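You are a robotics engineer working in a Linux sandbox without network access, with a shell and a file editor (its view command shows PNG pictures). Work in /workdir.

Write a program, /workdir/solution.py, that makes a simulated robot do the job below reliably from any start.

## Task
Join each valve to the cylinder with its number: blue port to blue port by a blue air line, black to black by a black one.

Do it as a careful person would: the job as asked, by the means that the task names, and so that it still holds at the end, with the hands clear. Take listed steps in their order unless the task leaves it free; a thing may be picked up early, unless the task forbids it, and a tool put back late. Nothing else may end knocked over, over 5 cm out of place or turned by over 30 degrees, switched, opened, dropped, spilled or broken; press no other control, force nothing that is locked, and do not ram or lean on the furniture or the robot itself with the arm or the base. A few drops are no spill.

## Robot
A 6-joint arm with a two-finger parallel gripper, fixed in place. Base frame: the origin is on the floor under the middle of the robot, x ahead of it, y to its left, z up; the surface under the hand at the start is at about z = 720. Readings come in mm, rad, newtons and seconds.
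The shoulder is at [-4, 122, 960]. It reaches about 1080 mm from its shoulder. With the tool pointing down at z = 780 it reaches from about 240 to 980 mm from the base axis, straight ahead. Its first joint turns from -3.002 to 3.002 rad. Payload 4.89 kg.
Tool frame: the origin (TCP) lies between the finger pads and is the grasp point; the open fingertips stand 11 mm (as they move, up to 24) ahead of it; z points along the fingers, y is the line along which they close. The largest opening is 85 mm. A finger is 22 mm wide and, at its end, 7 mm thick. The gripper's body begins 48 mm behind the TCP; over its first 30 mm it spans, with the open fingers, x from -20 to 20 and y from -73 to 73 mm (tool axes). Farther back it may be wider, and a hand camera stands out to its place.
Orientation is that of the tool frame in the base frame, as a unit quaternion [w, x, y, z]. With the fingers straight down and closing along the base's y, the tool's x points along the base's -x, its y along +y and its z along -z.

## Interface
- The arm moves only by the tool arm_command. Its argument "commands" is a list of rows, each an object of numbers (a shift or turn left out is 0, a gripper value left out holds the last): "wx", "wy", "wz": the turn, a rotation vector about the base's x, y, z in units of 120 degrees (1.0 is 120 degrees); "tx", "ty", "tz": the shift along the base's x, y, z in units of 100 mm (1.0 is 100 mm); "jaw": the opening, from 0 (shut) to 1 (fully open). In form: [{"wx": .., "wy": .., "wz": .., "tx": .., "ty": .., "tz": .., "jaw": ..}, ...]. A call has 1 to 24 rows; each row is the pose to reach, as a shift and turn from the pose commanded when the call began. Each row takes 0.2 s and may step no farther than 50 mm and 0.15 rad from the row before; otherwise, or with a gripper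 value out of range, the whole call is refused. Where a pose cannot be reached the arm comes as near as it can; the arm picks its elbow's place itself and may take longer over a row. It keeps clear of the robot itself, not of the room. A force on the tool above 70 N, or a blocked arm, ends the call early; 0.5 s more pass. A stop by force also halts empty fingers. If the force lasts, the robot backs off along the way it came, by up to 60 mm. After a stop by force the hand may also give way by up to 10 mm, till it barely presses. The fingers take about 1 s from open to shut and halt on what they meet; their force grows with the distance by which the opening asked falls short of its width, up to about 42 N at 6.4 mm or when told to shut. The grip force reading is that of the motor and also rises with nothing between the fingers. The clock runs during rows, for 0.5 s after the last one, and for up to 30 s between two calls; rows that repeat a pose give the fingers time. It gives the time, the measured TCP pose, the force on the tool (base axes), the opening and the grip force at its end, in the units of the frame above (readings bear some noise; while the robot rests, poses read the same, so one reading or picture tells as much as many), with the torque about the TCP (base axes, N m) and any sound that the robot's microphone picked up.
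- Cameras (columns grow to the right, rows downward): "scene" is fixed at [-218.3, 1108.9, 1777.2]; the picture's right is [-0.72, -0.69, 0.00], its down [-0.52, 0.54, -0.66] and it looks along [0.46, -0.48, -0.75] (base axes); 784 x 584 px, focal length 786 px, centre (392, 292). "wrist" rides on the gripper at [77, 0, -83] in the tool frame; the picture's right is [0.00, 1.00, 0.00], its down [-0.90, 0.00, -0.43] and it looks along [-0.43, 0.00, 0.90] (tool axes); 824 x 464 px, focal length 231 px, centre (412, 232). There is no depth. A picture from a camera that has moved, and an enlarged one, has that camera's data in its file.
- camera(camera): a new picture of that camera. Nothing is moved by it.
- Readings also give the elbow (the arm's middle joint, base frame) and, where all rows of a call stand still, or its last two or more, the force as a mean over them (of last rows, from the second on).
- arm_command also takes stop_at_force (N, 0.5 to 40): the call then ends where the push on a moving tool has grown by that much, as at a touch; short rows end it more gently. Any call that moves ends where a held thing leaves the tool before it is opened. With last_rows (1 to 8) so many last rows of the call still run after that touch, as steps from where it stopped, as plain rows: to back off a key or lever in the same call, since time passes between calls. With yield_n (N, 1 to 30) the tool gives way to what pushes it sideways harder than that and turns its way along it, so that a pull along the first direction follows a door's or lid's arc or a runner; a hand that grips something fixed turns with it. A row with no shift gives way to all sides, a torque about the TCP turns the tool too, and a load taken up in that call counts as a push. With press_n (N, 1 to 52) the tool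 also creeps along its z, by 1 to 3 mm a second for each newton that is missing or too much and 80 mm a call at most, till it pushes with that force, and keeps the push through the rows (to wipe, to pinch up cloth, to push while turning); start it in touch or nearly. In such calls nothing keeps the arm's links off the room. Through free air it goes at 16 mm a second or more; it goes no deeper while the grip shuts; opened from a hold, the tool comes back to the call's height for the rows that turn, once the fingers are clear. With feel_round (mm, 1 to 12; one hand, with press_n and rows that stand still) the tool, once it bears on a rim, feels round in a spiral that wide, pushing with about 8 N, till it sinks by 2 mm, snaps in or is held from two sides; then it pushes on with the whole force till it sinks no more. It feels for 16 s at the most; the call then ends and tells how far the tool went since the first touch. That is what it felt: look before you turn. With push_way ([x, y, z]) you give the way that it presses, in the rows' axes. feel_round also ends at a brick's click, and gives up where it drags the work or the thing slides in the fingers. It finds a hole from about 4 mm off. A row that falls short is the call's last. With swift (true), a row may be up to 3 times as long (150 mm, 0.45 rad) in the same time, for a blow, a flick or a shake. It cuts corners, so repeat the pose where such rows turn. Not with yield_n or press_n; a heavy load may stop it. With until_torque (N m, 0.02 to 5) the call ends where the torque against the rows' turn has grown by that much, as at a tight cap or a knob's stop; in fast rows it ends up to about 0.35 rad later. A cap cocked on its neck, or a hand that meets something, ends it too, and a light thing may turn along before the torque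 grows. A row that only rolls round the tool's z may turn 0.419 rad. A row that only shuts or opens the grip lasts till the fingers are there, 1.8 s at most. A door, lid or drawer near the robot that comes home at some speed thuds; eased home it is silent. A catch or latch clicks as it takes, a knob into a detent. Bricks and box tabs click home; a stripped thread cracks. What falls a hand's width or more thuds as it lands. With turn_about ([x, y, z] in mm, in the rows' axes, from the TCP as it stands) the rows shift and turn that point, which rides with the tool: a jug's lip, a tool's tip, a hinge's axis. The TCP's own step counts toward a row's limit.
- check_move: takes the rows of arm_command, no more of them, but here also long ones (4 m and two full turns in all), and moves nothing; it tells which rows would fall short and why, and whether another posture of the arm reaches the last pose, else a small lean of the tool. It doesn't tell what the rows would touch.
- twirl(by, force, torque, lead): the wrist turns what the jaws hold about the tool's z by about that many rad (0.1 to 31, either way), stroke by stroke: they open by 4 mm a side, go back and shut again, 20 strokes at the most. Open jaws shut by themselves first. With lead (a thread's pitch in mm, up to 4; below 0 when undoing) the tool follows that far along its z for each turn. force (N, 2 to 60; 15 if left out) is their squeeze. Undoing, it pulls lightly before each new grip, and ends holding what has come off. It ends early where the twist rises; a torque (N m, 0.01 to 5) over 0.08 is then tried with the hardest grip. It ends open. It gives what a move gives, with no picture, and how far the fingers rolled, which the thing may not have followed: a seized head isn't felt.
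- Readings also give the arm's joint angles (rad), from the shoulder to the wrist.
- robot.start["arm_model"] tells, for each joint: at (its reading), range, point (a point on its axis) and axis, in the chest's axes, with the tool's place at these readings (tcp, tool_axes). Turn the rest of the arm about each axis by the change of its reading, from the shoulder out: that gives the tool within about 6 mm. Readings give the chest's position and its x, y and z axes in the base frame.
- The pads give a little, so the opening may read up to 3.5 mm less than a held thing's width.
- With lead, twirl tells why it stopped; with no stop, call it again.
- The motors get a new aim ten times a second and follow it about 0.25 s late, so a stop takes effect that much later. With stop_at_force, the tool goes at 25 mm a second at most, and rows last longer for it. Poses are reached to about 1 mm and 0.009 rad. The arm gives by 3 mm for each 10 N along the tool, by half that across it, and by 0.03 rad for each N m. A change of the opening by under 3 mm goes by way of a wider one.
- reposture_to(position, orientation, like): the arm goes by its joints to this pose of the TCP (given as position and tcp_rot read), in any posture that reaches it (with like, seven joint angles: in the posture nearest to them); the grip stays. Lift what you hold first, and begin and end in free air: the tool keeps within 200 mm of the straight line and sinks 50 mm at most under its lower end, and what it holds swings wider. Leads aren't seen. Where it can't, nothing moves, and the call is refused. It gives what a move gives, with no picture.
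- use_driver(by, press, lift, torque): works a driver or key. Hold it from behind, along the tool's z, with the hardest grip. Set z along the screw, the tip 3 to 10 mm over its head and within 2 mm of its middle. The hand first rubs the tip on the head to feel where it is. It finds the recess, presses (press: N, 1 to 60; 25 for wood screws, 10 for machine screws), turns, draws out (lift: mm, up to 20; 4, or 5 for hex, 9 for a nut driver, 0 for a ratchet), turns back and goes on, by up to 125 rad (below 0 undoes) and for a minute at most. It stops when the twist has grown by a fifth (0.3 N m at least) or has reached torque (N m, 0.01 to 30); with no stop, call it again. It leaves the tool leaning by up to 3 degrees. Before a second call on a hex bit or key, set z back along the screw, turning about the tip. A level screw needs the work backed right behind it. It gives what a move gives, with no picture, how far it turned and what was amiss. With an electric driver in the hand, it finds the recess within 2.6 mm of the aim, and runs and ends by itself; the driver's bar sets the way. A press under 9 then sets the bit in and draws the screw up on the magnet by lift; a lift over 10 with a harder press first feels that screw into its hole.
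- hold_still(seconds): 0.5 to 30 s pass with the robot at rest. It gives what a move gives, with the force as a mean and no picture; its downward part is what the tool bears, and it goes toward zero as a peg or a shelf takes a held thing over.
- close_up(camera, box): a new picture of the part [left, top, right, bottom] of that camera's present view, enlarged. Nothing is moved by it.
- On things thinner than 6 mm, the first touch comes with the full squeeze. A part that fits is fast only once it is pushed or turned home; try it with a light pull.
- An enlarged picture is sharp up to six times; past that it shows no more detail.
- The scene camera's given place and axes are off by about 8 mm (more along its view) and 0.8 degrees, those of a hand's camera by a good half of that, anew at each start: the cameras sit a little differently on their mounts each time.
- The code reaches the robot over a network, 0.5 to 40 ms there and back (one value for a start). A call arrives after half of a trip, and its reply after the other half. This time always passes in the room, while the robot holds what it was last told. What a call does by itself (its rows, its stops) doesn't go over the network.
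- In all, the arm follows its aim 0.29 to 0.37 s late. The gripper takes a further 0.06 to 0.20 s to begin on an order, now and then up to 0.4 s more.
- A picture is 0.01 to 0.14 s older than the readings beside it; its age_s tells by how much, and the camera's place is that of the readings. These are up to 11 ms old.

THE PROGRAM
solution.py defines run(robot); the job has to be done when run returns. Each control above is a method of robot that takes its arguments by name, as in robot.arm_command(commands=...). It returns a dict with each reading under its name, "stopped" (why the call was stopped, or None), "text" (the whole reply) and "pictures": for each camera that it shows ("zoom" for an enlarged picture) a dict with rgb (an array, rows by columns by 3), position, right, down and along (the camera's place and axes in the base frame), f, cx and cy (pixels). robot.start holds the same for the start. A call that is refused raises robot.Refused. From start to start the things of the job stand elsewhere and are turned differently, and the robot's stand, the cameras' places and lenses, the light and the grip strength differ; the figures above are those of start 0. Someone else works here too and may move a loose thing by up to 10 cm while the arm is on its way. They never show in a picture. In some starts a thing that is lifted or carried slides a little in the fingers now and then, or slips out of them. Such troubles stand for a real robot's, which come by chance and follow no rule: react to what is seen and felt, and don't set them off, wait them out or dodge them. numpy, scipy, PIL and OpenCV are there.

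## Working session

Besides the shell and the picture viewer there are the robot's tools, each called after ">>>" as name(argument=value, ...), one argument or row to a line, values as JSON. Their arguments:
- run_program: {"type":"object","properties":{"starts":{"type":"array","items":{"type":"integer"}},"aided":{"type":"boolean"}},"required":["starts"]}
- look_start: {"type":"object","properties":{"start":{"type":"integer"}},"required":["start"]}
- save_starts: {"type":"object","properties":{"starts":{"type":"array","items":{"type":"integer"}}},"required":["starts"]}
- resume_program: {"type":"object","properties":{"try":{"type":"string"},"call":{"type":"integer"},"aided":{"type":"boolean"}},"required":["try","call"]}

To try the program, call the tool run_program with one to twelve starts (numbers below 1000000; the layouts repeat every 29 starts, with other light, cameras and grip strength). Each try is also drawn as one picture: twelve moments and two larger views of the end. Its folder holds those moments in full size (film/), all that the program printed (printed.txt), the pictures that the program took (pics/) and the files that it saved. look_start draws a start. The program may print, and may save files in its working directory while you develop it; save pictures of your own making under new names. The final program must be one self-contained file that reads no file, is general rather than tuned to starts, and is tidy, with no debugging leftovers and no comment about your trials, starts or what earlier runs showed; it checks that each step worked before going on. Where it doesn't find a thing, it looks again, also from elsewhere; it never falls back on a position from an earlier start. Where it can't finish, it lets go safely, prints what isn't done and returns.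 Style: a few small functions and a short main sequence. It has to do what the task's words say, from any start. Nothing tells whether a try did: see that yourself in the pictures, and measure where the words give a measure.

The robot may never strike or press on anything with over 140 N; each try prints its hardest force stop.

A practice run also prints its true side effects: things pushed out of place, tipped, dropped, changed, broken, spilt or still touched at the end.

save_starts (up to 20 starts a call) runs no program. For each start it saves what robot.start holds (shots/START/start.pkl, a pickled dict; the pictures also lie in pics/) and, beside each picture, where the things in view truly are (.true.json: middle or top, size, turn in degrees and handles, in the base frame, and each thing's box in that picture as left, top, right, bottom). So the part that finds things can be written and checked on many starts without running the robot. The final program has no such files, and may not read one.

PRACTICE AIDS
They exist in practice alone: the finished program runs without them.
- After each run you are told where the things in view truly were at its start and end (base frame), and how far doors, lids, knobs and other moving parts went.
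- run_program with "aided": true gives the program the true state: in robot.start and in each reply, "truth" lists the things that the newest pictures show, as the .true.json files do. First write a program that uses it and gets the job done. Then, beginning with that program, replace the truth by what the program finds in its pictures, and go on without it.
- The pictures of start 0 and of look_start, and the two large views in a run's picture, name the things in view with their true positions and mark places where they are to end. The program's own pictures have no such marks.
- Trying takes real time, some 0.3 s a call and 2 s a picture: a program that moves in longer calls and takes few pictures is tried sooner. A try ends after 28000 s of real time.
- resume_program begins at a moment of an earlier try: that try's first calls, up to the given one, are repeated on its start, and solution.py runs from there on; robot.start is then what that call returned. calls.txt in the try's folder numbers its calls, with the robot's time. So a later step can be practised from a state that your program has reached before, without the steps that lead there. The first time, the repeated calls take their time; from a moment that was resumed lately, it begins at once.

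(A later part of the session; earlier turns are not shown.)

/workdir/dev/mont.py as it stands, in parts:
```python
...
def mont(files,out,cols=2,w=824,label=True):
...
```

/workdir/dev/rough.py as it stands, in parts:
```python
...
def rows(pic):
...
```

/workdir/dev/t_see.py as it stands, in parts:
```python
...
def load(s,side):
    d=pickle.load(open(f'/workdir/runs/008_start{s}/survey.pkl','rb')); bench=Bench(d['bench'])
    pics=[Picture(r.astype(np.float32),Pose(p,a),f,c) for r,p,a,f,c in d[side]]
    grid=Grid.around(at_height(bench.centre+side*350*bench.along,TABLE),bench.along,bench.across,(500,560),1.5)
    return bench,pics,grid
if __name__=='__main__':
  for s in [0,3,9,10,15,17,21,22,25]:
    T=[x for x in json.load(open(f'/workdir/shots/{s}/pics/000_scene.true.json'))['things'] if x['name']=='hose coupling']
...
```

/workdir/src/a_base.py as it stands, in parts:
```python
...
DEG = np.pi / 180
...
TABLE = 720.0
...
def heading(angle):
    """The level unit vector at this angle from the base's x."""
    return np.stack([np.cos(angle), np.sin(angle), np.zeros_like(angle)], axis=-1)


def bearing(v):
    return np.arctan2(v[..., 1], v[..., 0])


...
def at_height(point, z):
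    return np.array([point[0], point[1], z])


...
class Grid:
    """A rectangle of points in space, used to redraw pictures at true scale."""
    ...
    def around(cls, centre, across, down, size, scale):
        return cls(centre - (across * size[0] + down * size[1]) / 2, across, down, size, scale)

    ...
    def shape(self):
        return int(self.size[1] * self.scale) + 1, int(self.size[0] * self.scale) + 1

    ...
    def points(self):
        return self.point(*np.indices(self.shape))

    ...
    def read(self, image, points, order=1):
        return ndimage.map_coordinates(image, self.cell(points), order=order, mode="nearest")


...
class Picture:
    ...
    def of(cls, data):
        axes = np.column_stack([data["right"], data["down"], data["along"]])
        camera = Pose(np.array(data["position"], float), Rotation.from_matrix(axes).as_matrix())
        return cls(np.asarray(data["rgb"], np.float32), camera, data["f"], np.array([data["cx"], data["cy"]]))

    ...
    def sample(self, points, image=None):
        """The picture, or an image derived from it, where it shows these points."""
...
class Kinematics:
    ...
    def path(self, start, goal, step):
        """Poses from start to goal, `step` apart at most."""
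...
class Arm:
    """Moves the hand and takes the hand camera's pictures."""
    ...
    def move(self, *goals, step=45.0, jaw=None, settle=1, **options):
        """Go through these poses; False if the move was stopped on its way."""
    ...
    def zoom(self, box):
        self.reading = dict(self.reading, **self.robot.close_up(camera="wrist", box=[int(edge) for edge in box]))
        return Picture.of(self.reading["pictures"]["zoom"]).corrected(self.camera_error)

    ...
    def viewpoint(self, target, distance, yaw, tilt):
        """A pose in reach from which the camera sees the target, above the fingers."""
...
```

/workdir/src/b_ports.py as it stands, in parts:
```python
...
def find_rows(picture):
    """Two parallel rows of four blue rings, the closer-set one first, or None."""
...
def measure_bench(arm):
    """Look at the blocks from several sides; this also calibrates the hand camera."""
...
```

View /workdir/dev/v.png

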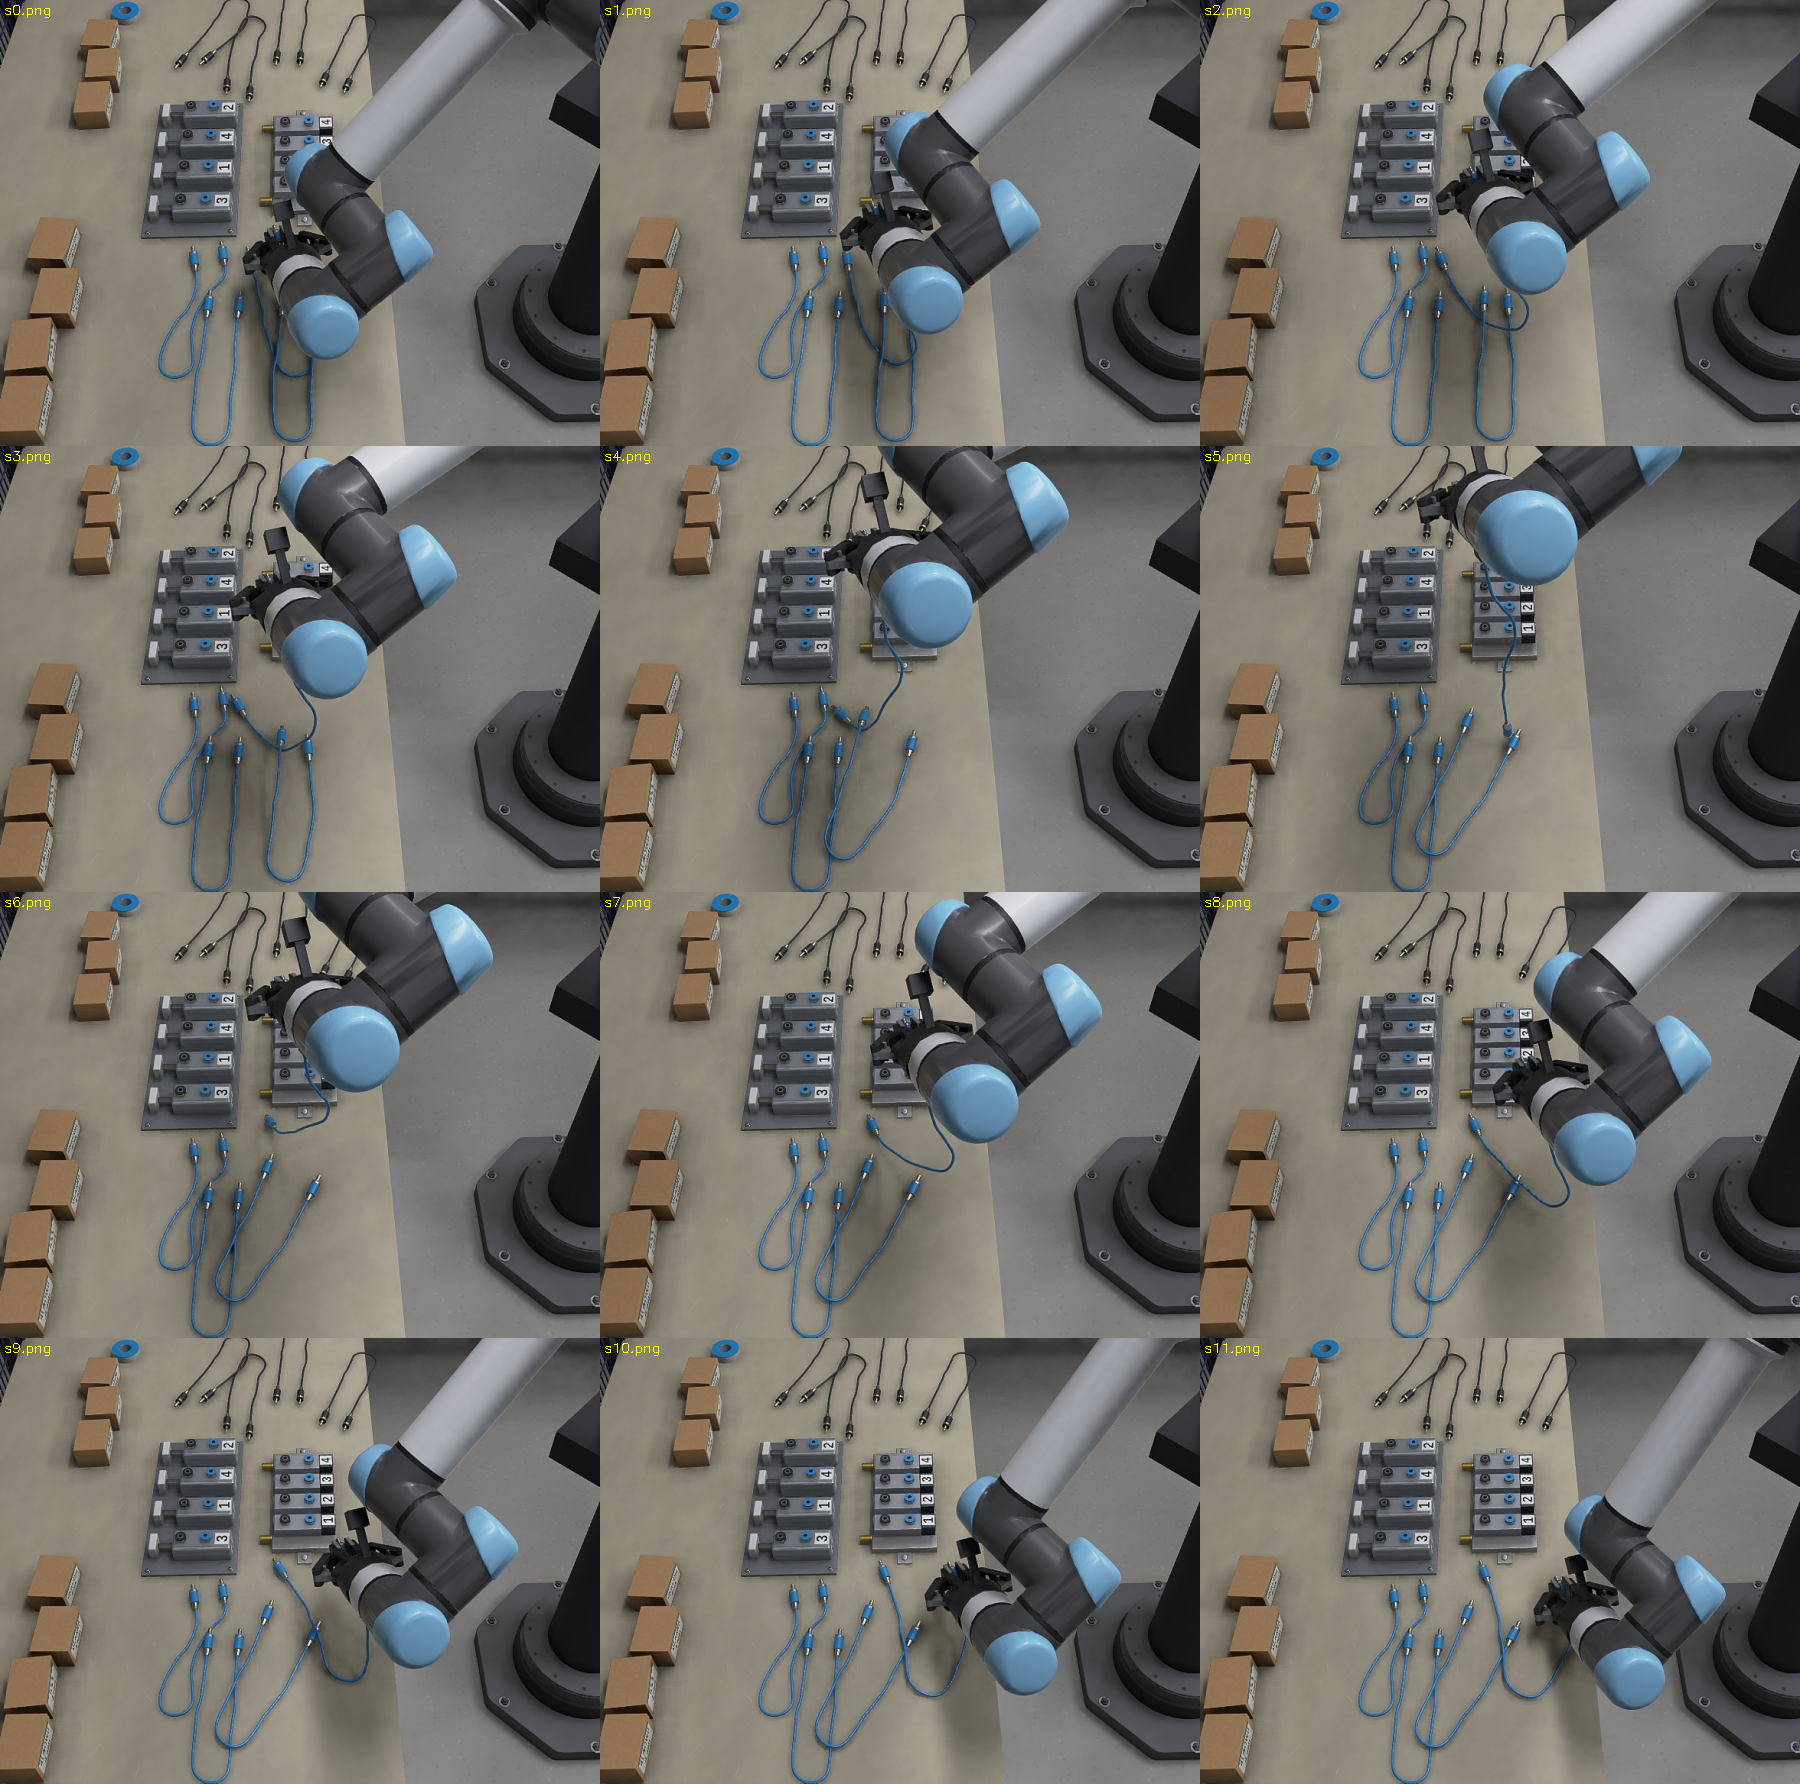

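```bash
cd /workdir && cat > dev/t_cov.py <<'E'
exec(open('/workdir/dev/t_see.py').read().split("if __name__")[0])
C=[];L=[];R=[]
for s in range(29):
    st=pickle.load(open(f'/workdir/shots/{s}/start.pkl','rb'))
    pic=Picture.of(st['pictures']['scene']); rows=find_rows(pic)
    al=heading(135*DEG); aw=heading(45*DEG); c=rows.mean(axis=(0,1))+aw*20
    T=json.load(open(f'/workdir/shots/{s}/pics/000_scene.true.json'))['things']
    R.append((c[0],c[1],c@aw,c@al))
    for t in T:
        if t['name']=='hose coupling': d=np.array(t['centre'])-c; C.append((s,d@aw,d@al,t['centre'][2]))
        elif t['name']=='air line':
            for k in t.get('corners',[]): d=np.array(k)-c; L.append((s,d@aw,d@al,k[2]))
        else: print(t['name'])
C=np.array(C);L=np.array(L)
for sg in (1,-1):
    m=C[C[:,2]*sg>0]; print('coup',len(m),np.percentile(m[:,1:],[0,3,50,97,100],axis=0).T)
    m=L[L[:,2]*sg>0]; print('line',len(m),np.percentile(m[:,1:],[0,3,50,97,100],axis=0).T)
print(np.percentile(R,[0,50,100],axis=0))
E
python3 dev/t_cov.py
```

```text
coup 231 [[-204.38 -184.91  -19.82  184.13  235.62]
 [ 101.38  121.82  203.12  279.81  318.02]
 [ 727.    727.    727.    727.    728.  ]]
line 464 [[-265.81 -201.95  -20.    205.87  241.01]
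 [ 121.18  149.39  302.2   465.69  518.13]
 [ 715.    722.    727.    727.    733.  ]]
coup 59 [[-195.19 -190.77 -144.72  -37.69   11.29]
 [-292.3  -265.   -191.98 -127.68 -120.38]
 [ 727.    727.    727.    727.    727.  ]]
line 232 [[-280.75 -238.55  -50.94  121.91  175.34]
 [-465.89 -458.82 -291.55 -152.19 -119.68]
 [ 694.    719.93  727.    727.    728.  ]]
[[329.39 448.02 616.8  -71.51]
 [476.39 514.64 686.36  23.95]
 [568.64 629.77 784.12 176.51]]
```

```bash
cd /workdir && cat > dev/collect.py <<'E'


import pickle, time
def run(robot):
    arm=Arm(robot)
    bench=measure_bench(arm)
    P=bench.ports
    print(np.linalg.norm(P[0,0,3]-P[0,0,0])/3,np.linalg.norm(P[1,0,3]-P[1,0,0])/3,bench.partner)
    out={'bench':bench.ports,'err':arm.camera_error,'partner':bench.partner}
    for side in (-1,1):
        pics=[]
        for du,dv,tilt in [(150,190,-8),(0,210,-16),(-150,190,-8),(-150,380,16),(0,350,22),(150,380,16)]:
            c=at_height(bench.centre+bench.across*du+bench.along*side*dv,TABLE)
            arm.move(arm.viewpoint(c,390,bearing(-side*bench.along),tilt*DEG))
            p=arm.zoom([206,24,618,256]); pics.append((p.rgb.astype(np.uint8),p.camera.position,p.camera.axes,p.focal,p.centre))
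        out[side]=pics
    pickle.dump(out,open('survey.pkl','wb'))
E
cat src/a_base.py src/b_ports.py dev/collect.py > solution.py
```

```text
(no output)
```

>>> run_program(
  starts=[0,9,10,17,21,25,7,14],
)

```text
start 0: the program ran to its end; ended at 52 s after 39 calls; force stops 0; side effects: none; picture: runs/010_start0/film.png
truly, at the start (base frame, mm): air line middle [224.0, 856.0, 723.0]; hose coupling middle [287.0, 753.0, 727.0], turned 44.0 degrees; hose coupling middle [320.0, 783.0, 727.0], turned -143.0 degrees; air line middle [150.0, 779.0, 725.0]; hose coupling middle [218.0, 681.0, 727.0], turned 41.0 degrees; hose coupling middle [244.0, 705.0, 727.0], turned 25.0 degrees; air line middle [219.0, 729.0, 723.0]; hose coupling middle [309.0, 650.0, 727.0], turned 60.0 degrees; hose coupling middle [333.0, 687.0, 727.0], turned -122.0 degrees; air line middle [319.0, 821.0, 723.0]; hose coupling middle [371.0, 710.0, 727.0], turned 57.0 degrees; hose coupling middle [396.0, 747.0, 727.0], turned -124.0 degrees; air line middle [553.0, 205.0, 723.0]; hose coupling middle [482.0, 303.0, 727.0], turned 25.0 degrees; hose coupling middle [523.0, 322.0, 727.0], turned 25.0 degrees; air line middle [696.0, 358.0, 724.0]
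truly, at the end (base frame, mm): air line middle [224.0, 856.0, 723.0]; hose coupling middle [287.0, 753.0, 727.0], turned 44.0 degrees; hose coupling middle [320.0, 783.0, 727.0], turned -143.0 degrees; air line middle [150.0, 779.0, 725.0]; hose coupling middle [218.0, 681.0, 727.0], turned 41.0 degrees; hose coupling middle [244.0, 705.0, 727.0], turned 25.0 degrees; air line middle [219.0, 729.0, 723.0]; hose coupling middle [309.0, 650.0, 727.0], turned 60.0 degrees; hose coupling middle [333.0, 687.0, 727.0], turned -122.0 degrees; air line middle [319.0, 821.0, 723.0]; hose coupling middle [371.0, 710.0, 727.0], turned 57.0 degrees; hose coupling middle [396.0, 747.0, 727.0], turned -124.0 degrees; air line middle [553.0, 205.0, 723.0]; air line middle [696.0, 358.0, 724.0]; hose coupling middle [597.0, 442.0, 727.0], turned 43.0 degrees; hose coupling middle [642.0, 457.0, 727.0], turned 45.0 degrees
44.145936240623946 68.22764973593158 [1 3 0 2]

start 9: the program ran to its end; ended at 51 s after 39 calls; force stops 0; side effects: none; picture: runs/010_start9/film.png
truly, at the start (base frame, mm): air line middle [279.0, 697.0, 727.0]; hose coupling middle [294.0, 581.0, 727.0], turned 16.0 degrees; hose coupling middle [338.0, 591.0, 727.0], turned -168.0 degrees; air line middle [167.0, 770.0, 723.0]; hose coupling middle [257.0, 689.0, 727.0], turned 64.0 degrees; hose coupling middle [280.0, 727.0, 727.0], turned -122.0 degrees; air line middle [110.0, 610.0, 723.0]; hose coupling middle [203.0, 532.0, 727.0], turned 62.0 degrees; hose coupling middle [225.0, 571.0, 727.0], turned -120.0 degrees; air line middle [289.0, 786.0, 723.0]; hose coupling middle [368.0, 694.0, 727.0], turned 53.0 degrees; hose coupling middle [396.0, 729.0, 727.0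], turned -130.0 degrees; air line middle [494.0, 153.0, 716.0]; hose coupling middle [454.0, 267.0, 727.0], turned 7.0 degrees; hose coupling middle [498.0, 272.0, 727.0], turned 7.0 degrees; air line middle [718.0, 400.0, 723.0]
truly, at the end (base frame, mm): air line middle [279.0, 697.0, 727.0]; hose coupling middle [294.0, 581.0, 727.0], turned 16.0 degrees; hose coupling middle [338.0, 591.0, 727.0], turned -168.0 degrees; air line middle [167.0, 770.0, 723.0]; hose coupling middle [257.0, 689.0, 727.0], turned 64.0 degrees; hose coupling middle [280.0, 727.0, 727.0], turned -122.0 degrees; air line middle [110.0, 610.0, 723.0]; hose coupling middle [203.0, 532.0, 727.0], turned 62.0 degrees; hose coupling middle [225.0, 571.0, 727.0], turned -120.0 degrees; air line middle [289.0, 786.0, 723.0]; hose coupling middle [368.0, 694.0, 727.0], turned 53.0 degrees; hose coupling middle [396.0, 729.0, 727.0], turned -130.0 degrees; air line middle [494.0, 153.0, 716.0]; hose coupling middle [454.0, 267.0, 727.0], turned 7.0 degrees; hose coupling middle [498.0, 272.0, 727.0], turned 7.0 degrees; air line middle [718.0, 400.0, 723.0]
44.032821680571224 68.01060883585004 [1 3 0 2]

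start 10: the program ran to its end; ended at 51 s after 39 calls; force stops 0; side effects: none; picture: runs/010_start10/film.png
truly, at the start (base frame, mm): air line middle [178.0, 681.0, 723.0]; hose coupling middle [235.0, 580.0, 727.0], turned 35.0 degrees; hose coupling middle [271.0, 605.0, 727.0], turned -145.0 degrees; air line middle [102.0, 708.0, 723.0]; hose coupling middle [160.0, 602.0, 727.0], turned 41.0 degrees; hose coupling middle [195.0, 630.0, 727.0], turned 42.0 degrees; air line middle [37.0, 661.0, 723.0]; hose coupling middle [90.0, 553.0, 727.0], turned 38.0 degrees; hose coupling middle [126.0, 579.0, 727.0], turned -144.0 degrees; air line middle [207.0, 783.0, 723.0]; hose coupling middle [267.0, 678.0, 727.0], turned 41.0 degrees; hose coupling middle [301.0, 707.0, 727.0], turned -140.0 degrees; air line middle [453.0, 274.0, 723.0]; hose coupling middle [409.0, 368.0, 727.0], turned -145.0 degrees; hose coupling middle [443.0, 397.0, 727.0], turned 41.0 degrees; air line middle [589.0, 258.0, 723.0]
truly, at the end (base frame, mm): air line middle [178.0, 681.0, 723.0]; hose coupling middle [235.0, 580.0, 727.0], turned 35.0 degrees; hose coupling middle [271.0, 605.0, 727.0], turned -145.0 degrees; air line middle [102.0, 708.0, 723.0]; hose coupling middle [160.0, 602.0, 727.0], turned 41.0 degrees; hose coupling middle [195.0, 630.0, 727.0], turned 42.0 degrees; air line middle [37.0, 661.0, 723.0]; hose coupling middle [90.0, 553.0, 727.0], turned 38.0 degrees; hose coupling middle [126.0, 579.0, 727.0], turned -144.0 degrees; air line middle [207.0, 783.0, 723.0]; hose coupling middle [267.0, 678.0, 727.0], turned 41.0 degrees; hose coupling middle [301.0, 707.0, 727.0], turned -140.0 degrees; air line middle [453.0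, 274.0, 723.0]; hose coupling middle [409.0, 368.0, 727.0], turned -145.0 degrees; hose coupling middle [443.0, 397.0, 727.0], turned 41.0 degrees; air line middle [589.0, 258.0, 723.0]
43.94441263646234 67.91587444509904 [1 3 0 2]

start 17: the program ran to its end; ended at 50 s after 39 calls; force stops 0; side effects: none; picture: runs/010_start17/film.png
truly, at the start (base frame, mm): air line middle [229.0, 693.0, 723.0]; hose coupling middle [299.0, 592.0, 727.0], turned 52.0 degrees; hose coupling middle [327.0, 627.0, 727.0], turned -128.0 degrees; air line middle [139.0, 687.0, 723.0]; hose coupling middle [224.0, 603.0, 727.0], turned 53.0 degrees; hose coupling middle [243.0, 627.0, 727.0], turned -128.0 degrees; air line middle [53.0, 623.0, 724.0]; hose coupling middle [141.0, 543.0, 728.0], turned -85.0 degrees; hose coupling middle [160.0, 587.0, 727.0], turned 80.0 degrees; air line middle [272.0, 746.0, 723.0]; hose coupling middle [352.0, 655.0, 727.0], turned 53.0 degrees; hose coupling middle [379.0, 690.0, 727.0], turned -129.0 degrees; air line middle [592.0, 137.0, 724.0]; hose coupling middle [472.0, 153.0, 727.0], turned -111.0 degrees; hose coupling middle [490.0, 207.0, 727.0], turned -113.0 degrees; air line middle [542.0, 206.0, 724.0]
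truly, at the end (base frame, mm): air line middle [229.0, 693.0, 723.0]; hose coupling middle [299.0, 592.0, 727.0], turned 52.0 degrees; hose coupling middle [327.0, 627.0, 727.0], turned -128.0 degrees; air line middle [139.0, 687.0, 723.0]; hose coupling middle [224.0, 603.0, 727.0], turned 53.0 degrees; hose coupling middle [243.0, 627.0, 727.0], turned -128.0 degrees; air line middle [53.0, 623.0, 724.0]; hose coupling middle [141.0, 543.0, 728.0], turned -85.0 degrees; hose coupling middle [160.0, 587.0, 727.0], turned 80.0 degrees; air line middle [272.0, 746.0, 723.0]; hose coupling middle [352.0, 655.0, 727.0], turned 53.0 degrees; hose coupling middle [379.0, 690.0, 727.0], turned -129.0 degrees; air line middle [592.0, 137.0, 724.0]; hose coupling middle [472.0, 153.0, 727.0], turned -111.0 degrees; hose coupling middle [490.0, 207.0, 727.0], turned -113.0 degrees; air line middle [542.0, 206.0, 724.0]
43.96358376999808 67.9285244747597 [1 3 0 2]

start 21: the program ran to its end; ended at 49 s after 39 calls; force stops 0; side effects: none; picture: runs/010_start21/film.png
truly, at the start (base frame, mm): air line middle [329.0, 766.0, 723.0]; hose coupling middle [377.0, 655.0, 727.0], turned 35.0 degrees; hose coupling middle [414.0, 680.0, 727.0], turned -147.0 degrees; air line middle [196.0, 568.0, 725.0]; hose coupling middle [293.0, 495.0, 727.0], turned 72.0 degrees; hose coupling middle [308.0, 537.0, 727.0], turned -110.0 degrees; air line middle [185.0, 691.0, 723.0]; hose coupling middle [225.0, 578.0, 727.0], turned 32.0 degrees; hose coupling middle [264.0, 600.0, 727.0], turned -150.0 degrees; air line middle [462.0, 872.0, 723.0]; hose coupling middle [525.0, 770.0, 727.0], turned 42.0 degrees; hose coupling middle [559.0, 799.0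, 727.0], turned -139.0 degrees; air line middle [531.0, 212.0, 722.0]; hose coupling middle [484.0, 324.0, 727.0], turned 12.0 degrees; hose coupling middle [528.0, 334.0, 727.0], turned 12.0 degrees; air line middle [756.0, 256.0, 723.0]
truly, at the end (base frame, mm): air line middle [329.0, 766.0, 723.0]; hose coupling middle [377.0, 655.0, 727.0], turned 35.0 degrees; hose coupling middle [414.0, 680.0, 727.0], turned -147.0 degrees; air line middle [196.0, 568.0, 725.0]; hose coupling middle [293.0, 495.0, 727.0], turned 72.0 degrees; hose coupling middle [308.0, 537.0, 727.0], turned -110.0 degrees; air line middle [185.0, 691.0, 723.0]; hose coupling middle [225.0, 578.0, 727.0], turned 32.0 degrees; hose coupling middle [264.0, 600.0, 727.0], turned -150.0 degrees; air line middle [462.0, 872.0, 723.0]; hose coupling middle [525.0, 770.0, 727.0], turned 42.0 degrees; hose coupling middle [559.0, 799.0, 727.0], turned -139.0 degrees; air line middle [531.0, 212.0, 722.0]; hose coupling middle [484.0, 324.0, 727.0], turned 12.0 degrees; hose coupling middle [528.0, 334.0, 727.0], turned 12.0 degrees; air line middle [756.0, 256.0, 723.0]
43.97766405933527 67.93511847014955 [1 3 0 2]

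start 25: the program ran to its end; ended at 50 s after 39 calls; force stops 0; side effects: none; picture: runs/010_start25/film.png
truly, at the start (base frame, mm): air line middle [243.0, 852.0, 723.0]; hose coupling middle [336.0, 775.0, 727.0], turned 62.0 degrees; hose coupling middle [358.0, 814.0, 727.0], turned -120.0 degrees; air line middle [174.0, 686.0, 723.0]; hose coupling middle [248.0, 590.0, 727.0], turned 49.0 degrees; hose coupling middle [278.0, 624.0, 727.0], turned -133.0 degrees; air line middle [267.0, 780.0, 723.0]; hose coupling middle [348.0, 696.0, 727.0], turned 45.0 degrees; hose coupling middle [379.0, 727.0, 727.0], turned -136.0 degrees; air line middle [389.0, 904.0, 723.0]; hose coupling middle [503.0, 864.0, 727.0], turned 83.0 degrees; hose coupling middle [510.0, 909.0, 727.0], turned -99.0 degrees; air line middle [573.0, 304.0, 723.0]; hose coupling middle [475.0, 375.0, 727.0], turned -137.0 degrees; hose coupling middle [507.0, 406.0, 727.0], turned -145.0 degrees; air line middle [781.0, 430.0, 723.0]
truly, at the end (base frame, mm): air line middle [243.0, 852.0, 723.0]; hose coupling middle [336.0, 775.0, 727.0], turned 62.0 degrees; hose coupling middle [358.0, 814.0, 727.0], turned -120.0 degrees; air line middle [174.0, 686.0, 723.0]; hose coupling middle [248.0, 590.0, 727.0], turned 49.0 degrees; hose coupling middle [278.0, 624.0, 727.0], turned -133.0 degrees; air line middle [267.0, 780.0, 723.0]; hose coupling middle [348.0, 696.0, 727.0], turned 45.0 degrees; hose coupling middle [379.0, 727.0, 727.0], turned -136.0 degrees; air line middle [389.0, 904.0, 723.0]; hose coupling middle [503.0, 864.0, 727.0], turned 83.0 degrees; hose coupling middle [510.0, 909.0, 727.0], turned -99.0 degrees; air line middle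 [573.0, 304.0, 723.0]; hose coupling middle [475.0, 375.0, 727.0], turned -137.0 degrees; hose coupling middle [507.0, 406.0, 727.0], turned -145.0 degrees; air line middle [781.0, 430.0, 723.0]
43.977534424614454 67.93671165409762 [1 3 0 2]

start 7: the program ran to its end; ended at 49 s after 39 calls; force stops 0; side effects: none; picture: runs/010_start7/film.png
truly, at the start (base frame, mm): air line middle [378.0, 762.0, 723.0]; hose coupling middle [445.0, 661.0, 727.0], turned 45.0 degrees; hose coupling middle [477.0, 692.0, 727.0], turned -137.0 degrees; air line middle [270.0, 732.0, 723.0]; hose coupling middle [366.0, 658.0, 727.0], turned 64.0 degrees; hose coupling middle [386.0, 698.0, 727.0], turned -118.0 degrees; air line middle [222.0, 671.0, 723.0]; hose coupling middle [306.0, 585.0, 727.0], turned 56.0 degrees; hose coupling middle [332.0, 621.0, 727.0], turned -126.0 degrees; air line middle [443.0, 838.0, 723.0]; hose coupling middle [523.0, 748.0, 727.0], turned 53.0 degrees; hose coupling middle [551.0, 783.0, 727.0], turned -129.0 degrees; air line middle [646.0, 147.0, 717.0]; hose coupling middle [592.0, 256.0, 727.0], turned 14.0 degrees; hose coupling middle [636.0, 266.0, 727.0], turned 13.0 degrees; air line middle [860.0, 278.0, 723.0]
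truly, at the end (base frame, mm): air line middle [378.0, 762.0, 723.0]; hose coupling middle [445.0, 661.0, 727.0], turned 45.0 degrees; hose coupling middle [477.0, 692.0, 727.0], turned -137.0 degrees; air line middle [270.0, 732.0, 723.0]; hose coupling middle [366.0, 658.0, 727.0], turned 64.0 degrees; hose coupling middle [386.0, 698.0, 727.0], turned -118.0 degrees; air line middle [222.0, 671.0, 723.0]; hose coupling middle [306.0, 585.0, 727.0], turned 56.0 degrees; hose coupling middle [332.0, 621.0, 727.0], turned -126.0 degrees; air line middle [443.0, 838.0, 723.0]; hose coupling middle [523.0, 748.0, 727.0], turned 53.0 degrees; hose coupling middle [551.0, 783.0, 727.0], turned -129.0 degrees; air line middle [646.0, 147.0, 717.0]; hose coupling middle [592.0, 256.0, 727.0], turned 14.0 degrees; hose coupling middle [636.0, 266.0, 727.0], turned 13.0 degrees; air line middle [860.0, 278.0, 723.0]
44.06118288468195 68.05866178590519 [1 3 0 2]

start 14: the program ran to its end; ended at 51 s after 39 calls; force stops 0; side effects: none; picture: runs/010_start14/film.png
truly, at the start (base frame, mm): air line middle [321.0, 725.0, 723.0]; hose coupling middle [364.0, 612.0, 727.0], turned 32.0 degrees; hose coupling middle [402.0, 636.0, 727.0], turned -149.0 degrees; air line middle [223.0, 516.0, 723.0]; hose coupling middle [331.0, 462.0, 727.0], turned 75.0 degrees; hose coupling middle [343.0, 506.0, 727.0], turned -106.0 degrees; air line middle [193.0, 652.0, 723.0]; hose coupling middle [260.0, 552.0, 727.0], turned 46.0 degrees; hose coupling middle [292.0, 583.0, 727.0], turned -136.0 degrees; air line middle [345.0, 842.0, 723.0]; hose coupling middle [377.0, 726.0, 727.0], turned 27.0 degrees; hose coupling middle [417.0, 745.0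, 727.0], turned -155.0 degrees; air line middle [642.0, 138.0, 724.0]; hose coupling middle [533.0, 202.0, 727.0], turned 55.0 degrees; hose coupling middle [569.0, 226.0, 727.0], turned 42.0 degrees; air line middle [756.0, 180.0, 723.0]
truly, at the end (base frame, mm): air line middle [321.0, 725.0, 723.0]; hose coupling middle [364.0, 612.0, 727.0], turned 32.0 degrees; hose coupling middle [402.0, 636.0, 727.0], turned -149.0 degrees; air line middle [223.0, 516.0, 723.0]; hose coupling middle [331.0, 462.0, 727.0], turned 75.0 degrees; hose coupling middle [343.0, 506.0, 727.0], turned -106.0 degrees; air line middle [193.0, 652.0, 723.0]; hose coupling middle [260.0, 552.0, 727.0], turned 46.0 degrees; hose coupling middle [292.0, 583.0, 727.0], turned -136.0 degrees; air line middle [345.0, 842.0, 723.0]; hose coupling middle [377.0, 726.0, 727.0], turned 27.0 degrees; hose coupling middle [417.0, 745.0, 727.0], turned -155.0 degrees; air line middle [642.0, 138.0, 724.0]; hose coupling middle [533.0, 202.0, 727.0], turned 55.0 degrees; hose coupling middle [569.0, 226.0, 727.0], turned 42.0 degrees; air line middle [756.0, 180.0, 723.0]
44.025350387325325 68.0406102075805 [1 3 0 2]
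```

```bash
cd /workdir; ls runs | tail -8
```

```text
010_start0
010_start10
010_start14
010_start17
010_start21
010_start25
010_start7
010_start9
```

```bash
cd /workdir && sed -i 's/008_start/010_start/; s/\[0,3,9,10,15,17,21,22,25\]/[0,9,10,17,21,25,7,14]/; s/side\*350\*bench.along,TABLE),bench.along,bench.across,(500,560)/side*330*bench.along,TABLE),bench.along,bench.across,(560,680)/' dev/t_see.py && python3 dev/t_see.py && python3 - <<'E'
import sys; sys.path.insert(0,'dev')
import pickle; from mont import mont
d=pickle.load(open('runs/010_start21/survey.pkl','rb'))
mont([p[0][...,::-1].copy() for p in d[-1]],'dev/v.png',2,824)
E
```

```text
0 blue [136. 132. 117.] 6.4s [0.44 0.43 0.43 0.42 0.4  0.39 0.39 0.37] z [ 0.3  0.3 -0.1 -0.1  0.2  0.4  0.4  0.4] pitch 1.0 8 [ 1.35 15.15]
0 black [143. 138. 122.] 4.4s [0.43 0.42 0.42 0.41 0.41 0.39 0.39 0.39 0.27 0.23 0.22 0.21] z [-0.6 -0.2 -0.4  0.  -0.1  0.1  0.1  0. ] pitch 4.1 2 [0.28 2.8 ]
9 blue [151. 148. 131.] 5.8s [0.44 0.42 0.41 0.39 0.39 0.38 0.33 0.32] z [-1.9  0.4 -1.8 -0.2 -0.1  0.4 -0.7 -0.3] pitch 3.4 8 [2.07 3.24]
9 black [152. 148. 131.] 5.6s [0.38 0.36 0.35 0.35 0.35 0.34 0.33 0.32 0.24 0.2 ] z [-0.1 -1.3 -1.1 -1.1 -0.7 -1.  -1.  -0.7] pitch 2.4 2 [0.78 1.35]
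10 blue [140. 134. 115.] 5.1s [0.5  0.48 0.48 0.47 0.47 0.46 0.46 0.45 0.23] z [-0.6 -0.9 -0.7 -0.4 -1.4 -1.3 -0.8 -0.8] pitch 2.5 8 [1.45 3.05]
10 black [144. 137. 117.] 5.2s [0.51 0.49 0.42 0.42 0.42 0.41 0.41 0.4  0.3  0.23 0.22 0.21 0.2  0.2  0.2 ] z [-2.  -1.6 -0.5  2.9 -0.9 -1.5 -1.3 -1.2] pitch 1.9 2 [2.42 4.97]
17 blue [136. 136. 124.] 5.5s [0.42 0.41 0.41 0.39 0.38 0.36 0.36 0.36 0.2 ] z [-0.8 -0.9 -0.8 -0.5 -0.8  0.1 -1.2 -1.2] pitch 2.3 8 [ 1.56 55.21]
17 black [146. 145. 133.] 5.9s [0.45 0.45 0.43 0.43 0.43 0.4  0.4  0.4  0.27 0.26 0.25 0.25 0.24 0.23 0.23 0.22 0.22 0.21 0.21] z [-1.9 -0.8 -0.9 -0.8 -3.  -1.5 -1.  -1. ] pitch 3.9 2 [1.8  1.44]
21 blue [152. 144. 130.] 5.3s [0.43 0.43 0.4  0.36 0.35 0.35 0.32 0.29 0.23 0.22 0.2 ] z [ 3.  -3.2  1.2 -0.4 -2.  -1.5 -1.9  0. ] pitch 3.4 8 [3.26 6.78]
21 black [154. 146. 131.] 3.9s [0.5  0.42 0.42 0.4  0.36 0.34 0.32 0.3  0.22 0.22 0.21] z [-3.8  0.2  0.7 -3.1 -0.7 -0.4 -1.3 -0.7] pitch 3.3 2 [3.86 0.98]
25 blue [150. 145. 127.] 4.4s [0.49 0.43 0.42 0.42 0.4  0.4  0.35 0.34 0.26 0.24 0.22] z [-0.7 -0.1  0.3 -0.6 -1.  -1.2 -0.8 -0.8] pitch 2.0 8 [2.12 3.66]
25 black [146. 141. 124.] 3.7s [0.39 0.39 0.36 0.36 0.36 0.33 0.31 0.31 0.27 0.23 0.21 0.21 0.21] z [-0.2 -0.1 -0.9 -0.8 -0.9 -0.5 -1.  -1.6] pitch 4.6 2 [0.93 9.71]
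7 blue [124. 115.  98.] 5.0s [0.41 0.4  0.39 0.38 0.38 0.37 0.37 0.35 0.21] z [-0.3 -0.3 -0.1 -0.  -0.4 -0.2 -0.1 -0.2] pitch 1.6 8 [1.22 3.79]
7 black [129. 120. 102.] 3.5s [0.47 0.46 0.41 0.41 0.4  0.39 0.38 0.38 0.25 0.25 0.22 0.21] z [-1.4 -1.1  0.1  0.  -0.2 -0.2 -0.5 -0.5] pitch 4.0 2 [1.14 1.75]
14 blue [159. 142. 121.] 5.2s [0.5  0.47 0.42 0.42 0.41 0.41 0.41 0.4 ] z [-0.6 -0.9  0.2 -0.1 -0.3 -0.1 -0.3  0.2] pitch 0.7 8 [1.06 2.47]
14 black [155. 138. 118.] 4.3s [0.47 0.47 0.47 0.46 0.46 0.46 0.44 0.44 0.27 0.25 0.24 0.22 0.21 0.2 ] z [-0.9 -0.5 -1.1 -0.5 -0.5 -0.5 -0.4 -0.6] pitch 2.5 2 [ 0.84 11.76]
```

View /workdir/dev/v.png

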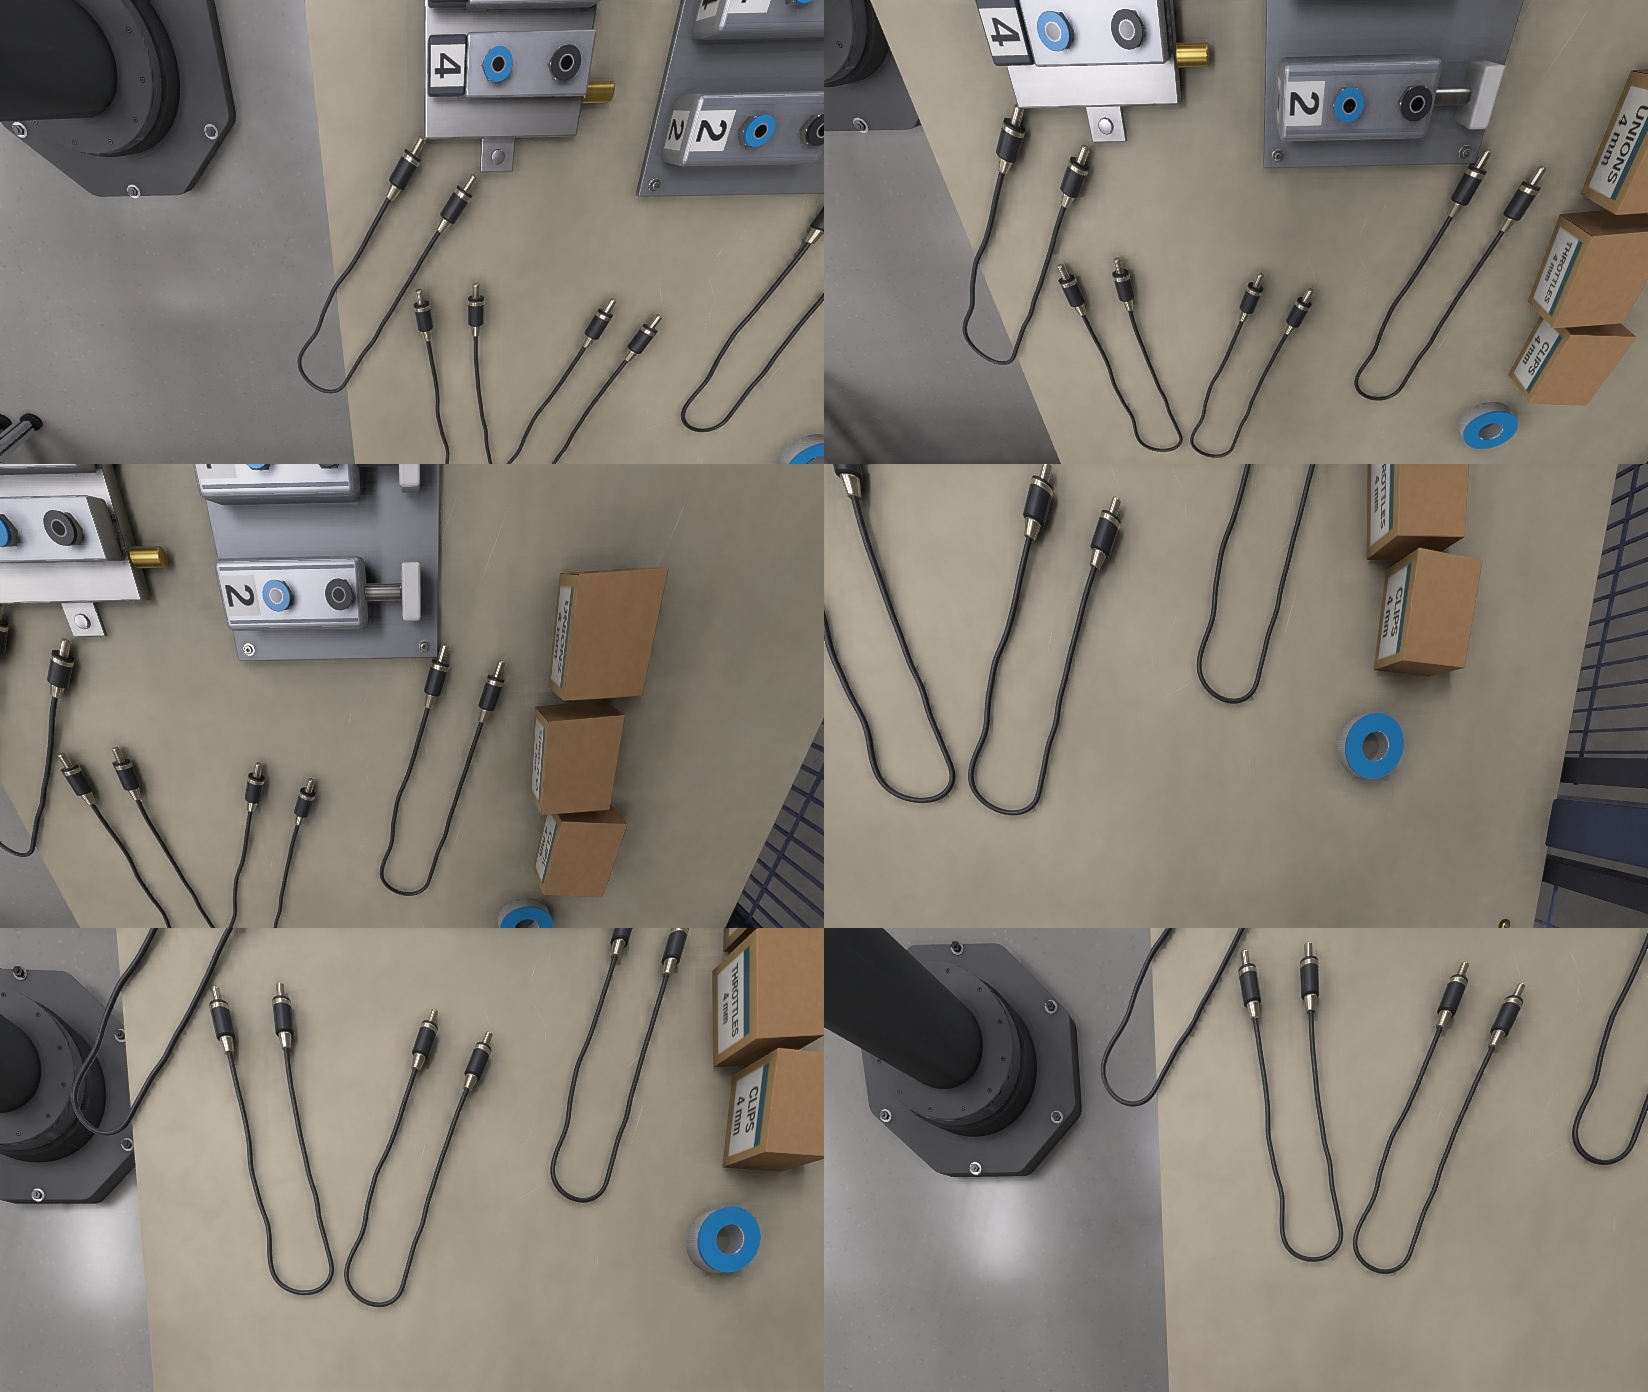

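```bash
cd /workdir && cat > dev/exp2.py <<'E'


def run(robot):
    arm=Arm(robot)
    c=np.array([470.,520,720]); al=heading(135*DEG); ac=heading(225*DEG)
    for settle in (1,2,4):
      for du,dv,tilt in [(150,190,-8),(0,210,-16),(-150,190,-8),(-150,380,16)]:
        t=c+ac*du-al*dv
        arm.move(arm.viewpoint(t,390,bearing(al),tilt*DEG),settle=settle)
        a=arm.zoom([206,24,618,256]); age=arm.reading['pictures']['zoom'].get('age_s')
        robot.hold_still(seconds=2)
        b=arm.zoom([206,24,618,256])
        g=Grid.around(t,X,Y,(260,260),1.5).points()
        s,_=cv2.phaseCorrelate(a.sample(g).mean(2),b.sample(g).mean(2),cv2.createHanningWindow(g.shape[:2],cv2.CV_32F))
        print(settle,age,np.round(np.array(s)/1.5,2),np.round(a.camera.position-b.camera.position,2))
E
cat src/a_base.py dev/exp2.py > solution.py
```

```text
(no output)
```

>>> run_program(
  starts=[21],
)

```text
start 21: the program ran to its end; ended at 58 s after 48 calls; force stops 0; side effects: none; picture: runs/011_start21/film.png
truly, at the start (base frame, mm): air line middle [329.0, 766.0, 723.0]; hose coupling middle [377.0, 655.0, 727.0], turned 35.0 degrees; hose coupling middle [414.0, 680.0, 727.0], turned -147.0 degrees; air line middle [196.0, 568.0, 725.0]; hose coupling middle [293.0, 495.0, 727.0], turned 72.0 degrees; hose coupling middle [308.0, 537.0, 727.0], turned -110.0 degrees; air line middle [185.0, 691.0, 723.0]; hose coupling middle [225.0, 578.0, 727.0], turned 32.0 degrees; hose coupling middle [264.0, 600.0, 727.0], turned -150.0 degrees; air line middle [462.0, 872.0, 723.0]; hose coupling middle [525.0, 770.0, 727.0], turned 42.0 degrees; hose coupling middle [559.0, 799.0, 727.0], turned -139.0 degrees; air line middle [531.0, 212.0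, 722.0]; hose coupling middle [484.0, 324.0, 727.0], turned 12.0 degrees; hose coupling middle [528.0, 334.0, 727.0], turned 12.0 degrees; air line middle [756.0, 256.0, 723.0]
truly, at the end (base frame, mm): air line middle [329.0, 766.0, 723.0]; hose coupling middle [377.0, 655.0, 727.0], turned 35.0 degrees; hose coupling middle [414.0, 680.0, 727.0], turned -147.0 degrees; air line middle [196.0, 568.0, 725.0]; hose coupling middle [293.0, 495.0, 727.0], turned 72.0 degrees; hose coupling middle [308.0, 537.0, 727.0], turned -110.0 degrees; air line middle [185.0, 691.0, 723.0]; hose coupling middle [225.0, 578.0, 727.0], turned 32.0 degrees; hose coupling middle [264.0, 600.0, 727.0], turned -150.0 degrees; air line middle [462.0, 872.0, 723.0]; hose coupling middle [525.0, 770.0, 727.0], turned 42.0 degrees; hose coupling middle [559.0, 799.0, 727.0], turned -139.0 degrees; air line middle [531.0, 212.0, 722.0]; hose coupling middle [484.0, 324.0, 727.0], turned 12.0 degrees; hose coupling middle [528.0, 334.0, 727.0], turned 12.0 degrees; air line middle [756.0, 256.0, 723.0]
1 0.042 [0.03 0.02] [-0.1  0.2 -0.1]
1 0.032 [-0.07 -0.31] [0.2 0.2 0.1]
1 0.032 [ 0.03 -0.1 ] [ 0.3 -0.1  0.1]
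1 0.045 [0.02 0.07] [ 0.1 -0.2  0. ]
2 0.026 [-0.03  0.03] [-0.2  0.  -0.1]
2 0.039 [-0.04  0.11] [0.  0.1 0.1]
2 0.043 [ 0.01 -0.03] [ 0.1  0.  -0.1]
2 0.047 [-0.04  0.01] [ 0.1 -0.1  0. ]
4 0.038 [-0.02 -0.02] [0. 0. 0.]
4 0.018 [0.01 0.11] [0.  0.1 0. ]
4 0.022 [-0.06  0.04] [0.1 0.  0. ]
4 0.036 [ 0.03 -0.01] [ 0.  -0.1  0. ]
```

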